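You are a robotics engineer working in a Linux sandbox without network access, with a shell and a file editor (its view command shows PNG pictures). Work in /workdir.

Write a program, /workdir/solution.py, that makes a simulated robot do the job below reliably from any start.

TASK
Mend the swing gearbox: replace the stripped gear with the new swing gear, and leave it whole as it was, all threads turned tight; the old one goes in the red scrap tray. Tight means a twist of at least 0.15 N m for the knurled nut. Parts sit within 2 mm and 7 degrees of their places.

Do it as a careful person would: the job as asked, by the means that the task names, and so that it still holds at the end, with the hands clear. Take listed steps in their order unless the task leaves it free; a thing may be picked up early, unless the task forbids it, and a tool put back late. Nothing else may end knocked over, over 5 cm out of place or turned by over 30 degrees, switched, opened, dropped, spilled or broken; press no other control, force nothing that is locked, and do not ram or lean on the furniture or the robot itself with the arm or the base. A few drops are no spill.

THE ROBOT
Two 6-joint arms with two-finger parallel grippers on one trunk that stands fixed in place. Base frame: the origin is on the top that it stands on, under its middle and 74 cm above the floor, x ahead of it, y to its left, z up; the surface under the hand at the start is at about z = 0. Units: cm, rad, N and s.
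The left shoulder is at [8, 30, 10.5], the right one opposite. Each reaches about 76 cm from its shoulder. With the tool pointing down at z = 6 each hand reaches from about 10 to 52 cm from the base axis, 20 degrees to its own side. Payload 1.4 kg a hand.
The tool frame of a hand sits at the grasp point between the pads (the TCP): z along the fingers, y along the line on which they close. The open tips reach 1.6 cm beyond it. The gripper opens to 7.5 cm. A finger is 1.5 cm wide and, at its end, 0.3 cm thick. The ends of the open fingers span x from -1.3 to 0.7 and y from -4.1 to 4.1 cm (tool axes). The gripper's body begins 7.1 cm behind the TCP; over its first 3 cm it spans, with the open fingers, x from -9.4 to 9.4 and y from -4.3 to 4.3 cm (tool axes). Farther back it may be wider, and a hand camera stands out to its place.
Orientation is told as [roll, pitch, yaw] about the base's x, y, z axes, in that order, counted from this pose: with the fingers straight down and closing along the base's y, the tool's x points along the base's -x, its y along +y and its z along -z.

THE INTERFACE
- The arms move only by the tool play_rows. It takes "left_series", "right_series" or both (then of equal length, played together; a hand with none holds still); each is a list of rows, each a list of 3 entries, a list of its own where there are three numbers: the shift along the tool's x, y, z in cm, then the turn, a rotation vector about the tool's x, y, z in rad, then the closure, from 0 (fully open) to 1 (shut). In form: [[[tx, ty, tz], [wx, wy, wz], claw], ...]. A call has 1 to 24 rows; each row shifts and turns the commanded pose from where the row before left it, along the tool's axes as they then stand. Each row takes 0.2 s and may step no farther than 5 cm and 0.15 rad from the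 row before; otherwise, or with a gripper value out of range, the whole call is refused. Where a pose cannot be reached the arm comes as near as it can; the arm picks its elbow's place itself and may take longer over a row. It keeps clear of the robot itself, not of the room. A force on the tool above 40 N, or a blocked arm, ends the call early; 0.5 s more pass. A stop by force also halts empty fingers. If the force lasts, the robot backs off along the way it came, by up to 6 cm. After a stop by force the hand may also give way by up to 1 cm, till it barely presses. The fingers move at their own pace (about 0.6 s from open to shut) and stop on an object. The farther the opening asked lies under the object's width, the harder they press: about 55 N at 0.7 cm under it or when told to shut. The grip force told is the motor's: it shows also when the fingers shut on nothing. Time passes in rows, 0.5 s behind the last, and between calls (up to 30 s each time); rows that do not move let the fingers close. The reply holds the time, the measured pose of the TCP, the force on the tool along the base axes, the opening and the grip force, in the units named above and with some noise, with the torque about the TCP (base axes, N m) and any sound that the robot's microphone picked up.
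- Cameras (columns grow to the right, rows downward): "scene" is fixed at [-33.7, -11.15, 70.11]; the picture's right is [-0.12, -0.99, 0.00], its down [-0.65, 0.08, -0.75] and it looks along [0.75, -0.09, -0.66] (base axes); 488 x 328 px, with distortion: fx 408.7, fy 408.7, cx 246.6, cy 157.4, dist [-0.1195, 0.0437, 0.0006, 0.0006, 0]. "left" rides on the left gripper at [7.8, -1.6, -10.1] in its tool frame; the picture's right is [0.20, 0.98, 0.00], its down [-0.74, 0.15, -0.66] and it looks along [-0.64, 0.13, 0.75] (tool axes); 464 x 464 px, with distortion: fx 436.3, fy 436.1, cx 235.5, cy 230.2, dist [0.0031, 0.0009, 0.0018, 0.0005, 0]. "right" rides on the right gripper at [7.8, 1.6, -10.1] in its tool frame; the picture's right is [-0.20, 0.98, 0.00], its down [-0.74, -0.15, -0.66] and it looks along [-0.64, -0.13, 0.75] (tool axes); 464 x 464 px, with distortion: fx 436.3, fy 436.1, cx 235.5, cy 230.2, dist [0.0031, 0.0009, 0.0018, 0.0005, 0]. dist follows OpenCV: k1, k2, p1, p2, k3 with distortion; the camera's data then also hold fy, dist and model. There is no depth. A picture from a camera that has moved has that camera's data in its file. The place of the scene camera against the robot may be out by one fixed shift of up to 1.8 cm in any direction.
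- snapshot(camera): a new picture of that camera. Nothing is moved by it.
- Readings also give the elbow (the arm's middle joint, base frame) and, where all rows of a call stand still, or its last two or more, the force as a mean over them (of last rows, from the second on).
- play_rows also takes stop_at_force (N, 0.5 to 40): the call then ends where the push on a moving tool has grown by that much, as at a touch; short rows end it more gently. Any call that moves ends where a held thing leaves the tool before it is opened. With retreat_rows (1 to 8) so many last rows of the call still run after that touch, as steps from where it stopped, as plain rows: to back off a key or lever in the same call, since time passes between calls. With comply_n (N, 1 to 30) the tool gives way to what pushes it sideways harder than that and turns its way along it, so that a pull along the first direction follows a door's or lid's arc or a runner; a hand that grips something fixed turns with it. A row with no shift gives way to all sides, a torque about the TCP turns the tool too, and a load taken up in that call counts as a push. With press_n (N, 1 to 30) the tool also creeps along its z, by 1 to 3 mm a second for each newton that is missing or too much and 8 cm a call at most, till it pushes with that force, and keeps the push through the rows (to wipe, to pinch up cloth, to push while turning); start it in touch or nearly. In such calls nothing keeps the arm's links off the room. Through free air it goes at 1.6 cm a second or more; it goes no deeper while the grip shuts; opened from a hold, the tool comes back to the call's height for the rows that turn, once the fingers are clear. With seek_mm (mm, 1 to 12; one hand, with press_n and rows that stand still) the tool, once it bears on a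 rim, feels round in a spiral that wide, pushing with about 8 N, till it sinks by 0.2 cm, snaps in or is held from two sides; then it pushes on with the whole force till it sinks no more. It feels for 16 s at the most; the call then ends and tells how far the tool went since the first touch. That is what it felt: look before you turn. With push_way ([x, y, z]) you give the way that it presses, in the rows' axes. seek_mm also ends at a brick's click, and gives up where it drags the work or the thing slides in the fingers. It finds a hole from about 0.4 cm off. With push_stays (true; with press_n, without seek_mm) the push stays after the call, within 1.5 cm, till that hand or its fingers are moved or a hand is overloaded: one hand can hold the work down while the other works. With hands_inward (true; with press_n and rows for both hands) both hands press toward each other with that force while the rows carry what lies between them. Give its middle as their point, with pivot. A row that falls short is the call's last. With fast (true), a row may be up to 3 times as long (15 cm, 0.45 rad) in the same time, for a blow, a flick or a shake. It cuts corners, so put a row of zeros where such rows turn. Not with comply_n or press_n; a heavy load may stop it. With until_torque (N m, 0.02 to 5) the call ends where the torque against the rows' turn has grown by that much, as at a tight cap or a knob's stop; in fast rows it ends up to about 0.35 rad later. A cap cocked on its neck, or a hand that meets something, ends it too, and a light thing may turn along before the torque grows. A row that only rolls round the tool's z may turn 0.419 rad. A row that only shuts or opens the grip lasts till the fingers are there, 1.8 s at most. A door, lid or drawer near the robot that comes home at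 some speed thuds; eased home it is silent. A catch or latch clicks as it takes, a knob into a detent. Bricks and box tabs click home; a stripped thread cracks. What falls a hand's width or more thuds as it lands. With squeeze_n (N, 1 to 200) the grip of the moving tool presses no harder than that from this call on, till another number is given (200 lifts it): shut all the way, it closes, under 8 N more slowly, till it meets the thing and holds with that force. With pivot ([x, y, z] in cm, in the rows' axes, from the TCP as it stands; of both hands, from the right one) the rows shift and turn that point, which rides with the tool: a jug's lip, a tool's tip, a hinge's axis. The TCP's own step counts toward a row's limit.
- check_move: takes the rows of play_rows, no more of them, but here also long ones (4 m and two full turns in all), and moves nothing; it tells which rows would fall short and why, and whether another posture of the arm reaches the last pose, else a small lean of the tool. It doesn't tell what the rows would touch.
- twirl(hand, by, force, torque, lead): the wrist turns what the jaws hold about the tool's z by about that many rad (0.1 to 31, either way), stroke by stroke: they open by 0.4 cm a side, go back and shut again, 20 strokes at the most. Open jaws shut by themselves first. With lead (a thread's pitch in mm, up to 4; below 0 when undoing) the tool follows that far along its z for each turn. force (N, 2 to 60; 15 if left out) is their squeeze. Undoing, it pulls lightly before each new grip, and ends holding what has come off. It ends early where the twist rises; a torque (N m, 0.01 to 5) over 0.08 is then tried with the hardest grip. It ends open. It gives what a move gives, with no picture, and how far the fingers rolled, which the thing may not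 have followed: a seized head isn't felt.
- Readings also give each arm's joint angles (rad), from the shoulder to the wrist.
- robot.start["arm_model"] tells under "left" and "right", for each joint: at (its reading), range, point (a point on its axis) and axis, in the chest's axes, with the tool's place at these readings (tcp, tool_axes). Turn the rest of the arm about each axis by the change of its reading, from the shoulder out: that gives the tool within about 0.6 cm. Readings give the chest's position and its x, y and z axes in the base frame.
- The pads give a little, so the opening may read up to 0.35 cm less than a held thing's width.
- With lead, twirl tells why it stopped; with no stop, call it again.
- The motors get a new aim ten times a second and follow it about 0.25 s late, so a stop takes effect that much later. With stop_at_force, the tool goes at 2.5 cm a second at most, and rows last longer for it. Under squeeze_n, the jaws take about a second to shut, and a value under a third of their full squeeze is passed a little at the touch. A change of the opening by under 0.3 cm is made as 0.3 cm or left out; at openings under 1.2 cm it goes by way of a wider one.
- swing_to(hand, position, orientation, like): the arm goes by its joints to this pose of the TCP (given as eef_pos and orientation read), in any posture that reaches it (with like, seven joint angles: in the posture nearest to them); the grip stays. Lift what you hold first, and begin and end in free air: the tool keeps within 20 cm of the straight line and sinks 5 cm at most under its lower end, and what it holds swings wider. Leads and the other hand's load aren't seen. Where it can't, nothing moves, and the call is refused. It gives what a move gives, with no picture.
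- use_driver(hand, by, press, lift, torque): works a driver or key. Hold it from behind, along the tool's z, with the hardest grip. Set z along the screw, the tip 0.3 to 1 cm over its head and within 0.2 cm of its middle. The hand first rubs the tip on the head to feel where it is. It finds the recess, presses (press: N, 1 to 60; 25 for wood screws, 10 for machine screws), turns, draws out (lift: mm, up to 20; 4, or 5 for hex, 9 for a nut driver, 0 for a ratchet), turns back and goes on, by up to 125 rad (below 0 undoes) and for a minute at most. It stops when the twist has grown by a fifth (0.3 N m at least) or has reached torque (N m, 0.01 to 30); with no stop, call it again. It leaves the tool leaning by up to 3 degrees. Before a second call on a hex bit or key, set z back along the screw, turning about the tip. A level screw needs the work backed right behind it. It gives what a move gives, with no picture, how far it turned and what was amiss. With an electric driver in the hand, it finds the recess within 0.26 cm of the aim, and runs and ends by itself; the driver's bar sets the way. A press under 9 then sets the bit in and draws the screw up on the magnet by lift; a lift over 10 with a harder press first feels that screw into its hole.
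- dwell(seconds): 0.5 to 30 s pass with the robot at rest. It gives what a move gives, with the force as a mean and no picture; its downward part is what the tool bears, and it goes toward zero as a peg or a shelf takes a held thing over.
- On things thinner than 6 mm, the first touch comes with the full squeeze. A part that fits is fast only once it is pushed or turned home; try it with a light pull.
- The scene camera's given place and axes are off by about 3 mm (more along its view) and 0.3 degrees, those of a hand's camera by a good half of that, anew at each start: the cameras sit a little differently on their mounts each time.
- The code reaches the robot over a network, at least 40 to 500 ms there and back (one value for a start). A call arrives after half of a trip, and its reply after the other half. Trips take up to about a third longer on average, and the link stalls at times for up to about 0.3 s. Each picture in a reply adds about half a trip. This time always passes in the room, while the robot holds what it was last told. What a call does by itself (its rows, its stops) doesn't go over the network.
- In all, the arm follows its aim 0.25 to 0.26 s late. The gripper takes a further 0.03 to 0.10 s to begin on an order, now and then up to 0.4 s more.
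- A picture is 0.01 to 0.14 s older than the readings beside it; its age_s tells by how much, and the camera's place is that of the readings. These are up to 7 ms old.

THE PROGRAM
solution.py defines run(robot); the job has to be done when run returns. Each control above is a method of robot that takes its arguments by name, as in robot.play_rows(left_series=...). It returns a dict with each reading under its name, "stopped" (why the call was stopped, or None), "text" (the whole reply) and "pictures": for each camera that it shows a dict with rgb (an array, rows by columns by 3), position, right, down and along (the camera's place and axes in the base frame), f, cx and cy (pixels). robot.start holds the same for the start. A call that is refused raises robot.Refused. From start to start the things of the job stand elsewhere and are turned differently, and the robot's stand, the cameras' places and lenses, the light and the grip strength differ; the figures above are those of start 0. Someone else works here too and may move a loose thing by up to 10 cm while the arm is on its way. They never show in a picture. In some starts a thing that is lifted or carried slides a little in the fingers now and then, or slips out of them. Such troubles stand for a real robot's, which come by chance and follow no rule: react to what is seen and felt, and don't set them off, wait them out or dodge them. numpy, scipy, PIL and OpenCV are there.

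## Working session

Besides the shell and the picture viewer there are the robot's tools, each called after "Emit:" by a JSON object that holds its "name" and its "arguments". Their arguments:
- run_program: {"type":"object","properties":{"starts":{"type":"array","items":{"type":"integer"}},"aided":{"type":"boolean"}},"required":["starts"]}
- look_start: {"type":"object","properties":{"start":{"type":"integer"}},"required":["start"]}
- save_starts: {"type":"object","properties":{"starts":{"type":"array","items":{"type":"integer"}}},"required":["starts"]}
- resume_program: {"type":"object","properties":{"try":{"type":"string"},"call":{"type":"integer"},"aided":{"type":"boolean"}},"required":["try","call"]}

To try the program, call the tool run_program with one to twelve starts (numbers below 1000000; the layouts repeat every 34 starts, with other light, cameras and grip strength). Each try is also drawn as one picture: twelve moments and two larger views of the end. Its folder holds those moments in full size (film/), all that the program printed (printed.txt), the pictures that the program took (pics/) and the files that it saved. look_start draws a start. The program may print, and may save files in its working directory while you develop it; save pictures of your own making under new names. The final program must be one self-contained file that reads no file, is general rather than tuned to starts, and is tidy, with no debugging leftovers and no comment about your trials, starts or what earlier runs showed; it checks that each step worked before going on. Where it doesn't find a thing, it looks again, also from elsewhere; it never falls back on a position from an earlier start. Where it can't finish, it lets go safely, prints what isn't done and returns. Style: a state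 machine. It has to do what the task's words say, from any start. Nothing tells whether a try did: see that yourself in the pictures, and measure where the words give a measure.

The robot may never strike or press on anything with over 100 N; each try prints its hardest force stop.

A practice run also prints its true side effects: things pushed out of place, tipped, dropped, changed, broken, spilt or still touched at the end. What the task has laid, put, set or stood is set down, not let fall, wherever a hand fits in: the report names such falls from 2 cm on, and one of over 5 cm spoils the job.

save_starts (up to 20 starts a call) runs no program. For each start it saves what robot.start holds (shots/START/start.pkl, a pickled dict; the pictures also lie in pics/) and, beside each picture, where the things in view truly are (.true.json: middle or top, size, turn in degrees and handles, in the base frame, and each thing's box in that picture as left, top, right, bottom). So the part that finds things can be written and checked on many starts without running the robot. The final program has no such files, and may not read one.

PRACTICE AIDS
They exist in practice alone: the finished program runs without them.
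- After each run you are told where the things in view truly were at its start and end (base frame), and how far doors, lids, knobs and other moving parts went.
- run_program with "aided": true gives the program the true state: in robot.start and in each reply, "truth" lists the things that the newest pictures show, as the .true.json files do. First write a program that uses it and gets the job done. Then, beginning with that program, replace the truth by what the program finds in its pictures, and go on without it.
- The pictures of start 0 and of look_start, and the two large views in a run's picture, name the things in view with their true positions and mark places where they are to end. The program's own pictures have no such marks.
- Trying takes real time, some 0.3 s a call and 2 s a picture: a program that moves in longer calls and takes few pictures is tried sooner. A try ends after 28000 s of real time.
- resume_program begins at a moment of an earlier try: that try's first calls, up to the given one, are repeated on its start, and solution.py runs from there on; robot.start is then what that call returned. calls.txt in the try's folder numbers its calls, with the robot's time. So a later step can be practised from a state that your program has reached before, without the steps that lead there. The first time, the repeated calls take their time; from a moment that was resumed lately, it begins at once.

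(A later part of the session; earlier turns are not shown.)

```bash
cd /workdir && mkdir -p tmp && python3 -c "
import cv2,numpy as np
im=cv2.imread('shots/0/pics/000_scene.png')
cv2.imwrite('tmp/a.png',cv2.resize(im,None,fx=3,fy=3,interpolation=cv2.INTER_CUBIC))
for k in range(3):
    ims=[cv2.imread(f'shots/{i}/pics/000_scene.png') for i in range(12*k,min(34,12*k+12))]
    ims=[cv2.resize(i,(488,328)) for i in ims]
    while len(ims)<12: ims.append(ims[0]*0)
    cv2.imwrite(f'tmp/m{k}.png',np.vstack([np.hstack(ims[3*r:3*r+3]) for r in range(4)]))
"
python3 - <<'E'
import json,pickle
for i in range(34):
    t=json.load(open(f'/workdir/shots/{i}/pics/000_scene.true.json'))
    d=pickle.load(open(f'/workdir/shots/{i}/start.pkl','rb'))
    print(i,d['pictures']['scene']['position'],d['pictures']['scene']['rgb'].shape,d['pictures']['left']['rgb'].shape,d['pictures']['left']['f'],d['chest position'])
    for x in t['things']:
        print('    ',x['name'],x.get('centre',x.get('top')),x['size'],x['yaw'])
E
```

```text
0 [-33.7  -11.15  70.11] (328, 488, 3) (464, 464, 3) 436.3 [-0.0, -0.02, 10.5]
     swing gear case [31.4, -14.9, 3.8] [17.0, 15.0, 7.6] -57.0
     new swing gear [17.6, 5.2, 1.5] [4.4, 4.4, 2.2] -41.0
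     worm wheel [28.3, -15.3, 5.6] [3.4, 3.4, 5.2] -57.0
     gearbox cover [29.1, -16.5, 6.5] [12.8, 5.6, 2.1] -57.0
     knurled nut [26.0, -11.8, 7.0] [2.3, 2.2, 1.4] -57.0
     knurled nut [32.1, -21.2, 7.0] [2.3, 2.2, 1.4] -57.0
     scrap [52.8, -29.3, 0.4] [12.4, 11.4] -10.0
     red scrap tray [52.8, -29.3, 1.2] [13.0, 12.0, 2.4] -10.0
     gearbox leaflet [54.9, 7.1, 13.3] [42.0, 19.3, 26.5] -39.0
     blue spares tray [17.6, 5.2, 0.6] [13.0, 12.0, 1.2] -41.0
1 [-24.26 -44.11  67.13] (328, 488, 3) (464, 464, 3) 436.3 [0.0, -0.01, 10.5]
     swing gear case [24.3, 19.0, 3.8] [17.0, 15.0, 7.6] -122.0
     new swing gear [26.0, 43.3, 1.5] [4.4, 4.4, 2.2] -83.0
     worm wheel [22.7, 21.7, 5.6] [3.4, 3.4, 5.2] -122.0
     gearbox cover [22.0, 20.5, 6.5] [12.8, 5.6, 2.1] -122.0
     knurled nut [24.9, 25.2, 7.0] [2.3, 2.2, 1.4] -122.0
     knurled nut [19.0, 15.7, 7.0] [2.3, 2.2, 1.4] -122.0
     scrap [28.5, -8.9, 0.4] [12.4, 11.4] -116.0
     gearbox leaflet [56.1, 15.0, 13.3] [42.0, 19.3, 26.5] -95.0
     blue spares tray [26.0, 43.3, 0.6] [13.0, 12.0, 1.2] -83.0
     red scrap tray [28.5, -8.9, 1.2] [13.0, 12.0, 2.4] -116.0
2 [-53.93  49.58  78.17] (328, 488, 3) (464, 464, 3) 436.3 [0.0, 0.01, 10.5]
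     swing gear case [28.5, -13.6, 3.8] [17.0, 15.0, 7.6] -64.0
     new swing gear [21.9, 8.2, 1.5] [4.4, 4.4, 2.2] -51.0
     gearbox cover [26.0, -14.9, 6.5] [12.8, 5.6, 2.1] -64.0
     knurled nut [23.5, -9.8, 7.0] [2.3, 2.2, 1.4] -64.0
     knurled nut [28.4, -19.9, 7.0] [2.3, 2.2, 1.4] -64.0
     scrap [55.0, -27.7, 0.4] [12.4, 11.4] -52.0
     red scrap tray [55.0, -27.7, 1.2] [13.0, 12.0, 2.4] -52.0
     blue spares tray [21.9, 8.2, 0.6] [13.0, 12.0, 1.2] -51.0
     gearbox leaflet [56.2, 8.0, 13.3] [42.0, 19.3, 26.5] -53.0
3 [-42.67   9.61  60.37] (328, 488, 3) (464, 464, 3) 436.3 [-0.01, -0.0, 10.49]
     swing gear case [39.3, 15.9, 3.8] [17.0, 15.0, 7.6] -106.0
     new swing gear [56.2, 39.3, 1.5] [4.4, 4.4, 2.2] -118.0
     worm wheel [37.0, 18.0, 5.6] [3.4, 3.4, 5.2] -106.0
     gearbox cover [36.6, 16.7, 6.5] [12.8, 5.6, 2.1] -106.0
     knurled nut [38.2, 22.0, 7.0] [2.3, 2.2, 1.4] -106.0
     knurled nut [35.1, 11.3, 7.0] [2.3, 2.2, 1.4] -106.0
     scrap [19.7, 3.2, 0.4] [12.4, 11.4] -132.0
     blue spares tray [56.2, 39.3, 0.6] [13.0, 12.0, 1.2] -118.0
     red scrap tray [19.7, 3.2, 1.2] [13.0, 12.0, 2.4] -132.0
     gearbox leaflet [56.5, -1.9, 13.3] [42.0, 19.3, 26.5] -137.0
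4 [-11.16  37.32 130.75] (328, 488, 3) (464, 464, 3) 436.3 [0.0, -0.01, 10.5]
     swing gear case [21.6, 14.5, 3.8] [17.0, 15.0, 7.6] -119.0
     new swing gear [34.6, 40.8, 1.5] [4.4, 4.4, 2.2] -89.0
     gearbox cover [19.2, 15.8, 6.5] [12.8, 5.6, 2.1] -119.0
     knurled nut [21.9, 20.7, 7.0] [2.3, 2.2, 1.4] -119.0
     knurled nut [16.4, 11.0, 7.0] [2.3, 2.2, 1.4] -119.0
     scrap [34.0, -9.3, 0.4] [12.4, 11.4] -78.0
     blue spares tray [34.6, 40.8, 0.6] [13.0, 12.0, 1.2] -89.0
     gearbox leaflet [59.2, 19.3, 13.3] [42.0, 19.3, 26.5] -98.0
     red scrap tray [34.0, -9.3, 1.2] [13.0, 12.0, 2.4] -78.0
5 [-12.38  79.63  94.99] (328, 488, 3) (464, 464, 3) 436.3 [0.0, -0.01, 10.51]
     swing gear case [22.3, 0.1, 3.8] [17.0, 15.0, 7.6] -36.0
     new swing gear [30.2, 22.0, 1.5] [4.4, 4.4, 2.2] -107.0
     worm wheel [19.5, -1.4, 5.6] [3.4, 3.4, 5.2] -36.0
     gearbox cover [20.7, -2.2, 6.5] [12.8, 5.6, 2.1] -36.0
     knurled nut [16.1, 1.1, 7.0] [2.3, 2.2, 1.4] -36.0
     knurled nut [25.2, -5.5, 7.0] [2.3, 2.2, 1.4] -36.0
     scrap [28.1, -26.5, 0.4] [12.4, 11.4] -107.0
     blue spares tray [30.2, 22.0, 0.6] [13.0, 12.0, 1.2] -107.0
     red scrap tray [28.1, -26.5, 1.2] [13.0, 12.0, 2.4] -107.0
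     gearbox leaflet [57.1, -6.0, 13.3] [42.0, 19.3, 26.5] -97.0
6 [-17.45   7.76  90.71] (328, 488, 3) (464, 464, 3) 436.3 [0.0, -0.01, 10.49]
     swing gear case [38.3, 24.8, 3.8] [17.0, 15.0, 7.6] 167.0
     new swing gear [56.3, 38.5, 1.5] [4.4, 4.4, 2.2] -137.0
     worm wheel [40.3, 27.2, 5.6] [3.4, 3.4, 5.2] 167.0
     gearbox cover [39.0, 27.6, 6.5] [12.8, 5.6, 2.1] 167.0
     knurled nut [44.4, 26.3, 7.0] [2.3, 2.2, 1.4] 167.0
     knurled nut [33.5, 28.8, 7.0] [2.3, 2.2, 1.4] 167.0
     scrap [22.8, 2.9, 0.4] [12.4, 11.4] -107.0
     blue spares tray [56.3, 38.5, 0.6] [13.0, 12.0, 1.2] -137.0
     red scrap tray [22.8, 2.9, 1.2] [13.0, 12.0, 2.4] -107.0
     gearbox leaflet [60.1, -0.3, 13.3] [42.0, 19.3, 26.5] -133.0
7 [-22.42  23.32  66.01] (328, 488, 3) (464, 464, 3) 436.3 [0.0, -0.01, 10.48]
     swing gear case [33.5, -1.5, 3.8] [17.0, 15.0, 7.6] -29.0
     new swing gear [14.4, 13.0, 1.5] [4.4, 4.4, 2.2] -60.0
     worm wheel [30.9, -3.3, 5.6] [3.4, 3.4, 5.2] -29.0
     gearbox cover [32.2, -3.9, 6.5] [12.8, 5.6, 2.1] -29.0
     knurled nut [27.3, -1.2, 7.0] [2.3, 2.2, 1.4] -29.0
     knurled nut [37.1, -6.6, 7.0] [2.3, 2.2, 1.4] -29.0
     scrap [49.3, -18.7, 0.4] [12.4, 11.4] -45.0
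     red scrap tray [49.3, -18.7, 1.2] [13.0, 12.0, 2.4] -45.0
     gearbox leaflet [50.0, 16.7, 13.3] [42.0, 19.3, 26.5] -52.0
     blue spares tray [14.4, 13.0, 0.6] [13.0, 12.0, 1.2] -60.0
8 [-71.47  31.58 138.39] (328, 488, 3) (464, 464, 3) 436.3 [-0.01, -0.0, 10.5]
     swing gear case [27.6, -15.9, 3.8] [17.0, 15.0, 7.6] -9.0
     new swing gear [19.3, 5.8, 1.5] [4.4, 4.4, 2.2] -51.0
     gearbox cover [27.2, -18.7, 6.5] [12.8, 5.6, 2.1] -9.0
     scrap [55.4, -28.1, 0.4] [12.4, 11.4] -42.0
     red scrap tray [55.4, -28.1, 1.2] [13.0, 12.0, 2.4] -42.0
     blue spares tray [19.3, 5.8, 0.6] [13.0, 12.0, 1.2] -51.0
     gearbox leaflet [55.1, 7.8, 13.3] [42.0, 19.3, 26.5] -60.0
9 [-32.67  19.08  64.81] (328, 488, 3) (464, 464, 3) 436.3 [0.0, -0.0, 10.51]
     swing gear case [21.6, -6.1, 3.8] [17.0, 15.0, 7.6] -68.0
     new swing gear [12.5, 14.1, 1.5] [4.4, 4.4, 2.2] -55.0
     worm wheel [18.5, -5.9, 5.6] [3.4, 3.4, 5.2] -68.0
     gearbox cover [19.0, -7.2, 6.5] [12.8, 5.6, 2.1] -68.0
     knurled nut [17.0, -2.0, 7.0] [2.3, 2.2, 1.4] -68.0
     knurled nut [21.1, -12.4, 7.0] [2.3, 2.2, 1.4] -68.0
     scrap [48.4, -19.0, 0.4] [12.4, 11.4] -67.0
     red scrap tray [48.4, -19.0, 1.2] [13.0, 12.0, 2.4] -67.0
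     gearbox leaflet [49.2, 18.1, 13.3] [42.0, 19.3, 26.5] -53.0
     blue spares tray [12.5, 14.1, 0.6] [13.0, 12.0, 1.2] -55.0
10 [-53.34 -14.48  90.29] (328, 488, 3) (464, 464, 3) 436.3 [0.0, 0.0, 10.49]
     swing gear case [38.4, 24.9, 3.8] [17.0, 15.0, 7.6] -158.0
     new swing gear [59.8, 36.4, 1.5] [4.4, 4.4, 2.2] -144.0
     worm wheel [38.7, 28.0, 5.6] [3.4, 3.4, 5.2] -158.0
     gearbox cover [37.4, 27.5, 6.5] [12.8, 5.6, 2.1] -158.0
     knurled nut [42.6, 29.6, 7.0] [2.3, 2.2, 1.4] -158.0
     knurled nut [32.2, 25.5, 7.0] [2.3, 2.2, 1.4] -158.0
     scrap [19.8, 1.8, 0.4] [12.4, 11.4] -144.0
     blue spares tray [59.8, 36.4, 0.6] [13.0, 12.0, 1.2] -144.0
     gearbox leaflet [59.5, 2.7, 13.3] [42.0, 19.3, 26.5] -132.0
     red scrap tray [19.8, 1.8, 1.2] [13.0, 12.0, 2.4] -144.0
11 [-15.96  66.36 104.26] (328, 488, 3) (464, 464, 3) 436.3 [0.0, -0.0, 10.49]
     swing gear case [21.6, 6.6, 3.8] [17.0, 15.0, 7.6] -86.0
     new swing gear [34.0, 26.8, 1.5] [4.4, 4.4, 2.2] -75.0
     worm wheel [18.7, 7.8, 5.6] [3.4, 3.4, 5.2] -86.0
     gearbox cover [18.8, 6.4, 6.5] [12.8, 5.6, 2.1] -86.0
     knurled nut [18.4, 12.0, 7.0] [2.3, 2.2, 1.4] -86.0
     knurled nut [19.1, 0.8, 7.0] [2.3, 2.2, 1.4] -86.0
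     scrap [31.7, -21.5, 0.4] [12.4, 11.4] -125.0
     blue spares tray [34.0, 26.8, 0.6] [13.0, 12.0, 1.2] -75.0
     red scrap tray [31.7, -21.5, 1.2] [13.0, 12.0, 2.4] -125.0
     gearbox leaflet [60.7, -0.7, 13.3] [42.0, 19.3, 26.5] -93.0
12 [  2.21 -16.61 100.52] (328, 488, 3) (464, 464, 3) 436.3 [0.01, 0.0, 10.52]
     swing gear case [30.2, -10.9, 3.8] [17.0, 15.0, 7.6] -22.0
     new swing gear [19.6, 9.6, 1.5] [4.4, 4.4, 2.2] -42.0
     worm wheel [27.9, -13.0, 5.6] [3.4, 3.4, 5.2] -22.0
     gearbox cover [29.2, -13.5, 6.5] [12.8, 5.6, 2.1] -22.0
     knurled nut [24.0, -11.4, 7.0] [2.3, 2.2, 1.4] -22.0
     knurled nut [34.4, -15.6, 7.0] [2.3, 2.2, 1.4] -22.0
     scrap [54.0, -28.1, 0.4] [12.4, 11.4] -32.0
     red scrap tray [54.0, -28.1, 1.2] [13.0, 12.0, 2.4] -32.0
     blue spares tray [19.6, 9.6, 0.6] [13.0, 12.0, 1.2] -42.0
     gearbox leaflet [56.8, 7.0, 13.3] [42.0, 19.3, 26.5] -54.0
13 [-27.28  22.25  72.43] (328, 488, 3) (464, 464, 3) 436.3 [-0.01, 0.0, 10.5]
     swing gear case [33.1, -15.4, 3.8] [17.0, 15.0, 7.6] -16.0
     new swing gear [23.0, 5.7, 1.5] [4.4, 4.4, 2.2] -33.0
     worm wheel [31.0, -17.7, 5.6] [3.4, 3.4, 5.2] -16.0
     gearbox cover [32.3, -18.1, 6.5] [12.8, 5.6, 2.1] -16.0
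     knurled nut [26.9, -16.6, 7.0] [2.3, 2.2, 1.4] -16.0
     knurled nut [37.7, -19.7, 7.0] [2.3, 2.2, 1.4] -16.0
     scrap [51.8, -26.1, 0.4] [12.4, 11.4] -48.0
     red scrap tray [51.8, -26.1, 1.2] [13.0, 12.0, 2.4] -48.0
     blue spares tray [23.0, 5.7, 0.6] [13.0, 12.0, 1.2] -33.0
     gearbox leaflet [55.9, 10.3, 13.3] [42.0, 19.3, 26.5] -49.0
14 [-17.69   2.78  82.65] (328, 488, 3) (464, 464, 3) 436.3 [-0.01, 0.01, 10.48]
     swing gear case [32.2, 19.7, 3.8] [17.0, 15.0, 7.6] -137.0
     new swing gear [56.6, 38.0, 1.5] [4.4, 4.4, 2.2] -164.0
     worm wheel [31.3, 22.7, 5.6] [3.4, 3.4, 5.2] -137.0
     gearbox cover [30.2, 21.7, 6.5] [12.8, 5.6, 2.1] -137.0
     knurled nut [34.3, 25.5, 7.0] [2.3, 2.2, 1.4] -137.0
     knurled nut [26.2, 17.9, 7.0] [2.3, 2.2, 1.4] -137.0
     scrap [21.9, 2.7, 0.4] [12.4, 11.4] -150.0
     blue spares tray [56.6, 38.0, 0.6] [13.0, 12.0, 1.2] -164.0
     gearbox leaflet [57.7, 2.3, 13.3] [42.0, 19.3, 26.5] -131.0
     red scrap tray [21.9, 2.7, 1.2] [13.0, 12.0, 2.4] -150.0
15 [-23.71  17.24  79.81] (328, 488, 3) (464, 464, 3) 436.3 [0.02, -0.0, 10.52]
     swing gear case [27.7, -18.3, 3.8] [17.0, 15.0, 7.6] -86.0
     new swing gear [19.6, 4.9, 1.5] [4.4, 4.4, 2.2] -25.0
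     worm wheel [24.8, -17.1, 5.6] [3.4, 3.4, 5.2] -86.0
     gearbox cover [24.9, -18.5, 6.5] [12.8, 5.6, 2.1] -86.0
     knurled nut [24.5, -12.9, 7.0] [2.3, 2.2, 1.4] -86.0
     knurled nut [25.2, -24.1, 7.0] [2.3, 2.2, 1.4] -86.0
     scrap [52.4, -25.2, 0.4] [12.4, 11.4] -43.0
     red scrap tray [52.4, -25.2, 1.2] [13.0, 12.0, 2.4] -43.0
     blue spares tray [19.6, 4.9, 0.6] [13.0, 12.0, 1.2] -25.0
     gearbox leaflet [55.3, 6.9, 13.3] [42.0, 19.3, 26.5] -54.0
16 [-32.4    7.03  73.17] (328, 488, 3) (464, 464, 3) 436.3 [0.0, 0.01, 10.49]
     swing gear case [38.5, 17.5, 3.8] [17.0, 15.0, 7.6] -172.0
     new swing gear [55.3, 38.6, 1.5] [4.4, 4.4, 2.2] -103.0
     worm wheel [39.5, 20.4, 5.6] [3.4, 3.4, 5.2] -172.0
     gearbox cover [38.1, 20.2, 6.5] [12.8, 5.6, 2.1] -172.0
     knurled nut [43.7, 21.0, 7.0] [2.3, 2.2, 1.4] -172.0
     knurled nut [32.6, 19.4, 7.0] [2.3, 2.2, 1.4] -172.0
     scrap [24.3, 4.3, 0.4] [12.4, 11.4] -134.0
     blue spares tray [55.3, 38.6, 0.6] [13.0, 12.0, 1.2] -103.0
     red scrap tray [24.3, 4.3, 1.2] [13.0, 12.0, 2.4] -134.0
     gearbox leaflet [58.4, -2.4, 13.3] [42.0, 19.3, 26.5] -135.0
17 [-13.92  10.58  82.01] (328, 488, 3) (464, 464, 3) 436.3 [-0.01, -0.01, 10.5]
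     swing gear case [33.2, -3.6, 3.8] [17.0, 15.0, 7.6] -53.0
     new swing gear [14.6, 14.6, 1.5] [4.4, 4.4, 2.2] -35.0
     worm wheel [30.1, -4.2, 5.6] [3.4, 3.4, 5.2] -53.0
     gearbox cover [31.0, -5.3, 6.5] [12.8, 5.6, 2.1] -53.0
     knurled nut [27.6, -0.8, 7.0] [2.3, 2.2, 1.4] -53.0
     knurled nut [34.3, -9.8, 7.0] [2.3, 2.2, 1.4] -53.0
     scrap [46.9, -21.0, 0.4] [12.4, 11.4] -56.0
     red scrap tray [46.9, -21.0, 1.2] [13.0, 12.0, 2.4] -56.0
     blue spares tray [14.6, 14.6, 0.6] [13.0, 12.0, 1.2] -35.0
     gearbox leaflet [53.3, 15.8, 13.3] [42.0, 19.3, 26.5] -47.0
18 [-23.56 -59.93  59.88] (328, 488, 3) (464, 464, 3) 436.3 [0.01, 0.0, 10.51]
     swing gear case [23.5, -10.0, 3.8] [17.0, 15.0, 7.6] -76.0
     new swing gear [36.7, 15.6, 1.5] [4.4, 4.4, 2.2] -63.0
     worm wheel [20.4, -9.4, 5.6] [3.4, 3.4, 5.2] -76.0
     gearbox cover [20.8, -10.7, 6.5] [12.8, 5.6, 2.1] -76.0
     knurled nut [19.4, -5.3, 7.0] [2.3, 2.2, 1.4] -76.0
     knurled nut [22.1, -16.2, 7.0] [2.3, 2.2, 1.4] -76.0
     scrap [32.4, -33.2, 0.4] [12.4, 11.4] -79.0
     red scrap tray [32.4, -33.2, 1.2] [13.0, 12.0, 2.4] -79.0
     blue spares tray [36.7, 15.6, 0.6] [13.0, 12.0, 1.2] -63.0
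     gearbox leaflet [62.5, -6.4, 13.3] [42.0, 19.3, 26.5] -90.0
19 [-16.7    7.66  82.44] (328, 488, 3) (464, 464, 3) 436.3 [-0.01, 0.0, 10.48]
     swing gear case [29.2, -3.5, 3.8] [17.0, 15.0, 7.6] -35.0
     new swing gear [17.0, 13.5, 1.5] [4.4, 4.4, 2.2] -54.0
     worm wheel [26.4, -5.0, 5.6] [3.4, 3.4, 5.2] -35.0
     gearbox cover [27.6, -5.8, 6.5] [12.8, 5.6, 2.1] -35.0
     knurled nut [23.0, -2.5, 7.0] [2.3, 2.2, 1.4] -35.0
     knurled nut [32.1, -9.0, 7.0] [2.3, 2.2, 1.4] -35.0
     scrap [47.0, -18.7, 0.4] [12.4, 11.4] -52.0
     red scrap tray [47.0, -18.7, 1.2] [13.0, 12.0, 2.4] -52.0
     gearbox leaflet [49.8, 18.1, 13.3] [42.0, 19.3, 26.5] -48.0
     blue spares tray [17.0, 13.5, 0.6] [13.0, 12.0, 1.2] -54.0
20 [-31.86 -10.96  69.15] (328, 488, 3) (464, 464, 3) 436.3 [-0.01, -0.0, 10.49]
     swing gear case [38.5, 16.5, 3.8] [17.0, 15.0, 7.6] -137.0
     new swing gear [55.9, 37.2, 1.5] [4.4, 4.4, 2.2] -109.0
     worm wheel [37.6, 19.5, 5.6] [3.4, 3.4, 5.2] -137.0
     gearbox cover [36.6, 18.6, 6.5] [12.8, 5.6, 2.1] -137.0
     knurled nut [40.7, 22.4, 7.0] [2.3, 2.2, 1.4] -137.0
     knurled nut [32.5, 14.8, 7.0] [2.3, 2.2, 1.4] -137.0
     scrap [22.4, 2.2, 0.4] [12.4, 11.4] -128.0
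     blue spares tray [55.9, 37.2, 0.6] [13.0, 12.0, 1.2] -109.0
     gearbox leaflet [55.8, -0.1, 13.3] [42.0, 19.3, 26.5] -135.0
     red scrap tray [22.4, 2.2, 1.2] [13.0, 12.0, 2.4] -128.0
21 [-28.92  -6.78  75.27] (328, 488, 3) (464, 464, 3) 436.3 [0.01, 0.01, 10.49]
     swing gear case [31.0, -13.6, 3.8] [17.0, 15.0, 7.6] -47.0
     new swing gear [17.6, 7.6, 1.5] [4.4, 4.4, 2.2] -70.0
     worm wheel [28.0, -14.5, 5.6] [3.4, 3.4, 5.2] -47.0
     gearbox cover [28.9, -15.5, 6.5] [12.8, 5.6, 2.1] -47.0
     knurled nut [25.1, -11.4, 7.0] [2.3, 2.2, 1.4] -47.0
     knurled nut [32.8, -19.6, 7.0] [2.3, 2.2, 1.4] -47.0
     scrap [53.1, -27.9, 0.4] [12.4, 11.4] -56.0
     red scrap tray [53.1, -27.9, 1.2] [13.0, 12.0, 2.4] -56.0
     gearbox leaflet [56.0, 6.4, 13.3] [42.0, 19.3, 26.5] -44.0
     blue spares tray [17.6, 7.6, 0.6] [13.0, 12.0, 1.2] -70.0
22 [ -8.47 -42.12  86.63] (328, 488, 3) (464, 464, 3) 436.3 [-0.01, -0.01, 10.49]
     swing gear case [17.3, 11.5, 3.8] [17.0, 15.0, 7.6] -87.0
     new swing gear [26.8, 33.0, 1.5] [4.4, 4.4, 2.2] -114.0
     worm wheel [14.4, 12.8, 5.6] [3.4, 3.4, 5.2] -87.0
     gearbox cover [14.5, 11.4, 6.5] [12.8, 5.6, 2.1] -87.0
     knurled nut [14.2, 17.0, 7.0] [2.3, 2.2, 1.4] -87.0
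     knurled nut [14.8, 5.8, 7.0] [2.3, 2.2, 1.4] -87.0
     scrap [29.7, -14.9, 0.4] [12.4, 11.4] -82.0
     blue spares tray [26.8, 33.0, 0.6] [13.0, 12.0, 1.2] -114.0
     red scrap tray [29.7, -14.9, 1.2] [13.0, 12.0, 2.4] -82.0
     gearbox leaflet [59.1, 14.4, 13.3] [42.0, 19.3, 26.5] -93.0
23 [-59.04   2.55 147.47] (328, 488, 3) (464, 464, 3) 436.3 [-0.01, -0.02, 10.5]
     swing gear case [33.7, -11.7, 3.8] [17.0, 15.0, 7.6] -65.0
     new swing gear [10.8, 8.4, 1.5] [4.4, 4.4, 2.2] -45.0
     gearbox cover [31.1, -12.9, 6.5] [12.8, 5.6, 2.1] -65.0
     knurled nut [33.5, -18.0, 7.0] [2.3, 2.2, 1.4] -65.0
     scrap [48.7, -28.1, 0.4] [12.4, 11.4] -50.0
     red scrap tray [48.7, -28.1, 1.2] [13.0, 12.0, 2.4] -50.0
     gearbox leaflet [52.3, 9.3, 13.3] [42.0, 19.3, 26.5] -46.0
     blue spares tray [10.8, 8.4, 0.6] [13.0, 12.0, 1.2] -45.0
24 [-20.42 -49.64  59.24] (328, 488, 3) (464, 464, 3) 436.3 [-0.0, -0.01, 10.47]
     swing gear case [29.9, 18.6, 3.8] [17.0, 15.0, 7.6] -100.0
     new swing gear [29.8, 38.8, 1.5] [4.4, 4.4, 2.2] -103.0
     worm wheel [27.3, 20.4, 5.6] [3.4, 3.4, 5.2] -100.0
     gearbox cover [27.1, 19.1, 6.5] [12.8, 5.6, 2.1] -100.0
     knurled nut [28.1, 24.6, 7.0] [2.3, 2.2, 1.4] -100.0
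     knurled nut [26.1, 13.5, 7.0] [2.3, 2.2, 1.4] -100.0
     scrap [29.4, -10.1, 0.4] [12.4, 11.4] -71.0
     blue spares tray [29.8, 38.8, 0.6] [13.0, 12.0, 1.2] -103.0
     gearbox leaflet [58.3, 18.4, 13.3] [42.0, 19.3, 26.5] -95.0
     red scrap tray [29.4, -10.1, 1.2] [13.0, 12.0, 2.4] -71.0
25 [-8.64 36.06 83.17] (328, 488, 3) (464, 464, 3) 436.3 [-0.01, -0.0, 10.49]
     swing gear case [23.2, -8.7, 3.8] [17.0, 15.0, 7.6] -76.0
     new swing gear [32.4, 13.6, 1.5] [4.4, 4.4, 2.2] -88.0
     worm wheel [20.2, -8.0, 5.6] [3.4, 3.4, 5.2] -76.0
     gearbox cover [20.5, -9.4, 6.5] [12.8, 5.6, 2.1] -76.0
     knurled nut [19.1, -4.0, 7.0] [2.3, 2.2, 1.4] -76.0
     knurled nut [21.9, -14.8, 7.0] [2.3, 2.2, 1.4] -76.0
     scrap [34.7, -32.6, 0.4] [12.4, 11.4] -93.0
     red scrap tray [34.7, -32.6, 1.2] [13.0, 12.0, 2.4] -93.0
     blue spares tray [32.4, 13.6, 0.6] [13.0, 12.0, 1.2] -88.0
     gearbox leaflet [62.2, -6.8, 13.3] [42.0, 19.3, 26.5] -92.0
26 [-36.35  -5.75  66.31] (328, 488, 3) (464, 464, 3) 436.3 [0.0, -0.01, 10.52]
     swing gear case [31.7, -14.7, 3.8] [17.0, 15.0, 7.6] -28.0
     new swing gear [20.3, 3.7, 1.5] [4.4, 4.4, 2.2] -72.0
     worm wheel [29.2, -16.6, 5.6] [3.4, 3.4, 5.2] -28.0
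     gearbox cover [30.4, -17.2, 6.5] [12.8, 5.6, 2.1] -28.0
     knurled nut [25.5, -14.6, 7.0] [2.3, 2.2, 1.4] -28.0
     knurled nut [35.4, -19.9, 7.0] [2.3, 2.2, 1.4] -28.0
     scrap [54.0, -25.7, 0.4] [12.4, 11.4] -37.0
     red scrap tray [54.0, -25.7, 1.2] [13.0, 12.0, 2.4] -37.0
     gearbox leaflet [56.4, 5.7, 13.3] [42.0, 19.3, 26.5] -34.0
     blue spares tray [20.3, 3.7, 0.6] [13.0, 12.0, 1.2] -72.0
27 [-1.58 37.16 84.65] (328, 488, 3) (464, 464, 3) 436.3 [0.01, 0.01, 10.5]
     swing gear case [22.8, -8.2, 3.8] [17.0, 15.0, 7.6] -111.0
     new swing gear [32.7, 14.1, 1.5] [4.4, 4.4, 2.2] -109.0
     worm wheel [20.6, -5.9, 5.6] [3.4, 3.4, 5.2] -111.0
     gearbox cover [20.1, -7.2, 6.5] [12.8, 5.6, 2.1] -111.0
     knurled nut [22.1, -1.9, 7.0] [2.3, 2.2, 1.4] -111.0
     knurled nut [18.2, -12.4, 7.0] [2.3, 2.2, 1.4] -111.0
     scrap [32.4, -30.8, 0.4] [12.4, 11.4] -67.0
     red scrap tray [32.4, -30.8, 1.2] [13.0, 12.0, 2.4] -67.0
     blue spares tray [32.7, 14.1, 0.6] [13.0, 12.0, 1.2] -109.0
     gearbox leaflet [60.8, -8.2, 13.3] [42.0, 19.3, 26.5] -98.0
28 [-20.43  -2.7   84.09] (328, 488, 3) (464, 464, 3) 436.3 [0.0, -0.01, 10.5]
     swing gear case [39.3, 18.6, 3.8] [17.0, 15.0, 7.6] -161.0
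     new swing gear [56.2, 36.7, 1.5] [4.4, 4.4, 2.2] -113.0
     worm wheel [39.7, 21.7, 5.6] [3.4, 3.4, 5.2] -161.0
     gearbox cover [38.4, 21.2, 6.5] [12.8, 5.6, 2.1] -161.0
     knurled nut [43.7, 23.1, 7.0] [2.3, 2.2, 1.4] -161.0
     blue spares tray [56.2, 36.7, 0.6] [13.0, 12.0, 1.2] -113.0
     red scrap tray [23.4, 3.1, 1.2] [13.0, 12.0, 2.4] -114.0
     gearbox leaflet [57.7, -2.3, 13.3] [42.0, 19.3, 26.5] -134.0
29 [-49.02   9.17 109.05] (328, 488, 3) (464, 464, 3) 436.3 [-0.01, 0.0, 10.51]
     swing gear case [24.1, -0.2, 3.8] [17.0, 15.0, 7.6] -53.0
     new swing gear [12.9, 14.4, 1.5] [4.4, 4.4, 2.2] -40.0
     worm wheel [21.1, -0.8, 5.6] [3.4, 3.4, 5.2] -53.0
     gearbox cover [21.9, -1.9, 6.5] [12.8, 5.6, 2.1] -53.0
     knurled nut [18.5, 2.6, 7.0] [2.3, 2.2, 1.4] -53.0
     knurled nut [25.2, -6.4, 7.0] [2.3, 2.2, 1.4] -53.0
     scrap [49.3, -18.4, 0.4] [12.4, 11.4] -69.0
     red scrap tray [49.3, -18.4, 1.2] [13.0, 12.0, 2.4] -69.0
     blue spares tray [12.9, 14.4, 0.6] [13.0, 12.0, 1.2] -40.0
     gearbox leaflet [49.1, 13.4, 13.3] [42.0, 19.3, 26.5] -53.0
30 [-32.92  27.75  67.91] (328, 488, 3) (464, 464, 3) 436.3 [0.01, -0.01, 10.49]
     swing gear case [34.5, 19.9, 3.8] [17.0, 15.0, 7.6] -115.0
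     new swing gear [56.8, 37.9, 1.5] [4.4, 4.4, 2.2] -139.0
     worm wheel [32.5, 22.3, 5.6] [3.4, 3.4, 5.2] -115.0
     gearbox cover [32.0, 21.0, 6.5] [12.8, 5.6, 2.1] -115.0
     knurled nut [34.3, 26.1, 7.0] [2.3, 2.2, 1.4] -115.0
     knurled nut [29.6, 16.0, 7.0] [2.3, 2.2, 1.4] -115.0
     scrap [19.6, 2.4, 0.4] [12.4, 11.4] -137.0
     blue spares tray [56.8, 37.9, 0.6] [13.0, 12.0, 1.2] -139.0
     gearbox leaflet [55.3, 0.2, 13.3] [42.0, 19.3, 26.5] -143.0
     red scrap tray [19.6, 2.4, 1.2] [13.0, 12.0, 2.4] -137.0
31 [-54.55 -64.38  79.64] (328, 488, 3) (464, 464, 3) 436.3 [0.02, -0.01, 10.52]
     swing gear case [20.2, 6.7, 3.8] [17.0, 15.0, 7.6] -117.0
     new swing gear [27.8, 29.1, 1.5] [4.4, 4.4, 2.2] -80.0
     gearbox cover [17.7, 8.0, 6.5] [12.8, 5.6, 2.1] -117.0
     knurled nut [20.3, 12.9, 7.0] [2.3, 2.2, 1.4] -117.0
     knurled nut [15.1, 3.0, 7.0] [2.3, 2.2, 1.4] -117.0
     scrap [29.0, -15.1, 0.4] [12.4, 11.4] -105.0
     blue spares tray [27.8, 29.1, 0.6] [13.0, 12.0, 1.2] -80.0
     red scrap tray [29.0, -15.1, 1.2] [13.0, 12.0, 2.4] -105.0
     gearbox leaflet [54.2, 7.7, 13.3] [42.0, 19.3, 26.5] -100.0
32 [  0.7  -40.71  83.72] (328, 488, 3) (464, 464, 3) 436.3 [-0.01, -0.01, 10.51]
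     swing gear case [26.2, 17.0, 3.8] [17.0, 15.0, 7.6] -128.0
     new swing gear [33.5, 42.6, 1.5] [4.4, 4.4, 2.2] -114.0
     worm wheel [24.9, 19.8, 5.6] [3.4, 3.4, 5.2] -128.0
     gearbox cover [24.0, 18.7, 6.5] [12.8, 5.6, 2.1] -128.0
     knurled nut [27.5, 23.1, 7.0] [2.3, 2.2, 1.4] -128.0
     knurled nut [20.6, 14.3, 7.0] [2.3, 2.2, 1.4] -128.0
     scrap [35.3, -10.0, 0.4] [12.4, 11.4] -75.0
     blue spares tray [33.5, 42.6, 0.6] [13.0, 12.0, 1.2] -114.0
     red scrap tray [35.3, -10.0, 1.2] [13.0, 12.0, 2.4] -75.0
     gearbox leaflet [62.9, 18.0, 13.3] [42.0, 19.3, 26.5] -86.0
33 [-10.8  -58.55  66.31] (328, 488, 3) (464, 464, 3) 436.3 [0.0, -0.0, 10.5]
     swing gear case [23.4, 19.6, 3.8] [17.0, 15.0, 7.6] -81.0
     new swing gear [26.3, 40.4, 1.5] [4.4, 4.4, 2.2] -110.0
     worm wheel [20.4, 20.5, 5.6] [3.4, 3.4, 5.2] -81.0
     gearbox cover [20.7, 19.1, 6.5] [12.8, 5.6, 2.1] -81.0
     knurled nut [19.8, 24.7, 7.0] [2.3, 2.2, 1.4] -81.0
     knurled nut [21.5, 13.6, 7.0] [2.3, 2.2, 1.4] -81.0
     scrap [23.1, -7.5, 0.4] [12.4, 11.4] -76.0
     blue spares tray [26.3, 40.4, 0.6] [13.0, 12.0, 1.2] -110.0
     gearbox leaflet [49.3, 16.8, 13.3] [42.0, 19.3, 26.5] -79.0
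     red scrap tray [23.1, -7.5, 1.2] [13.0, 12.0, 2.4] -76.0
```

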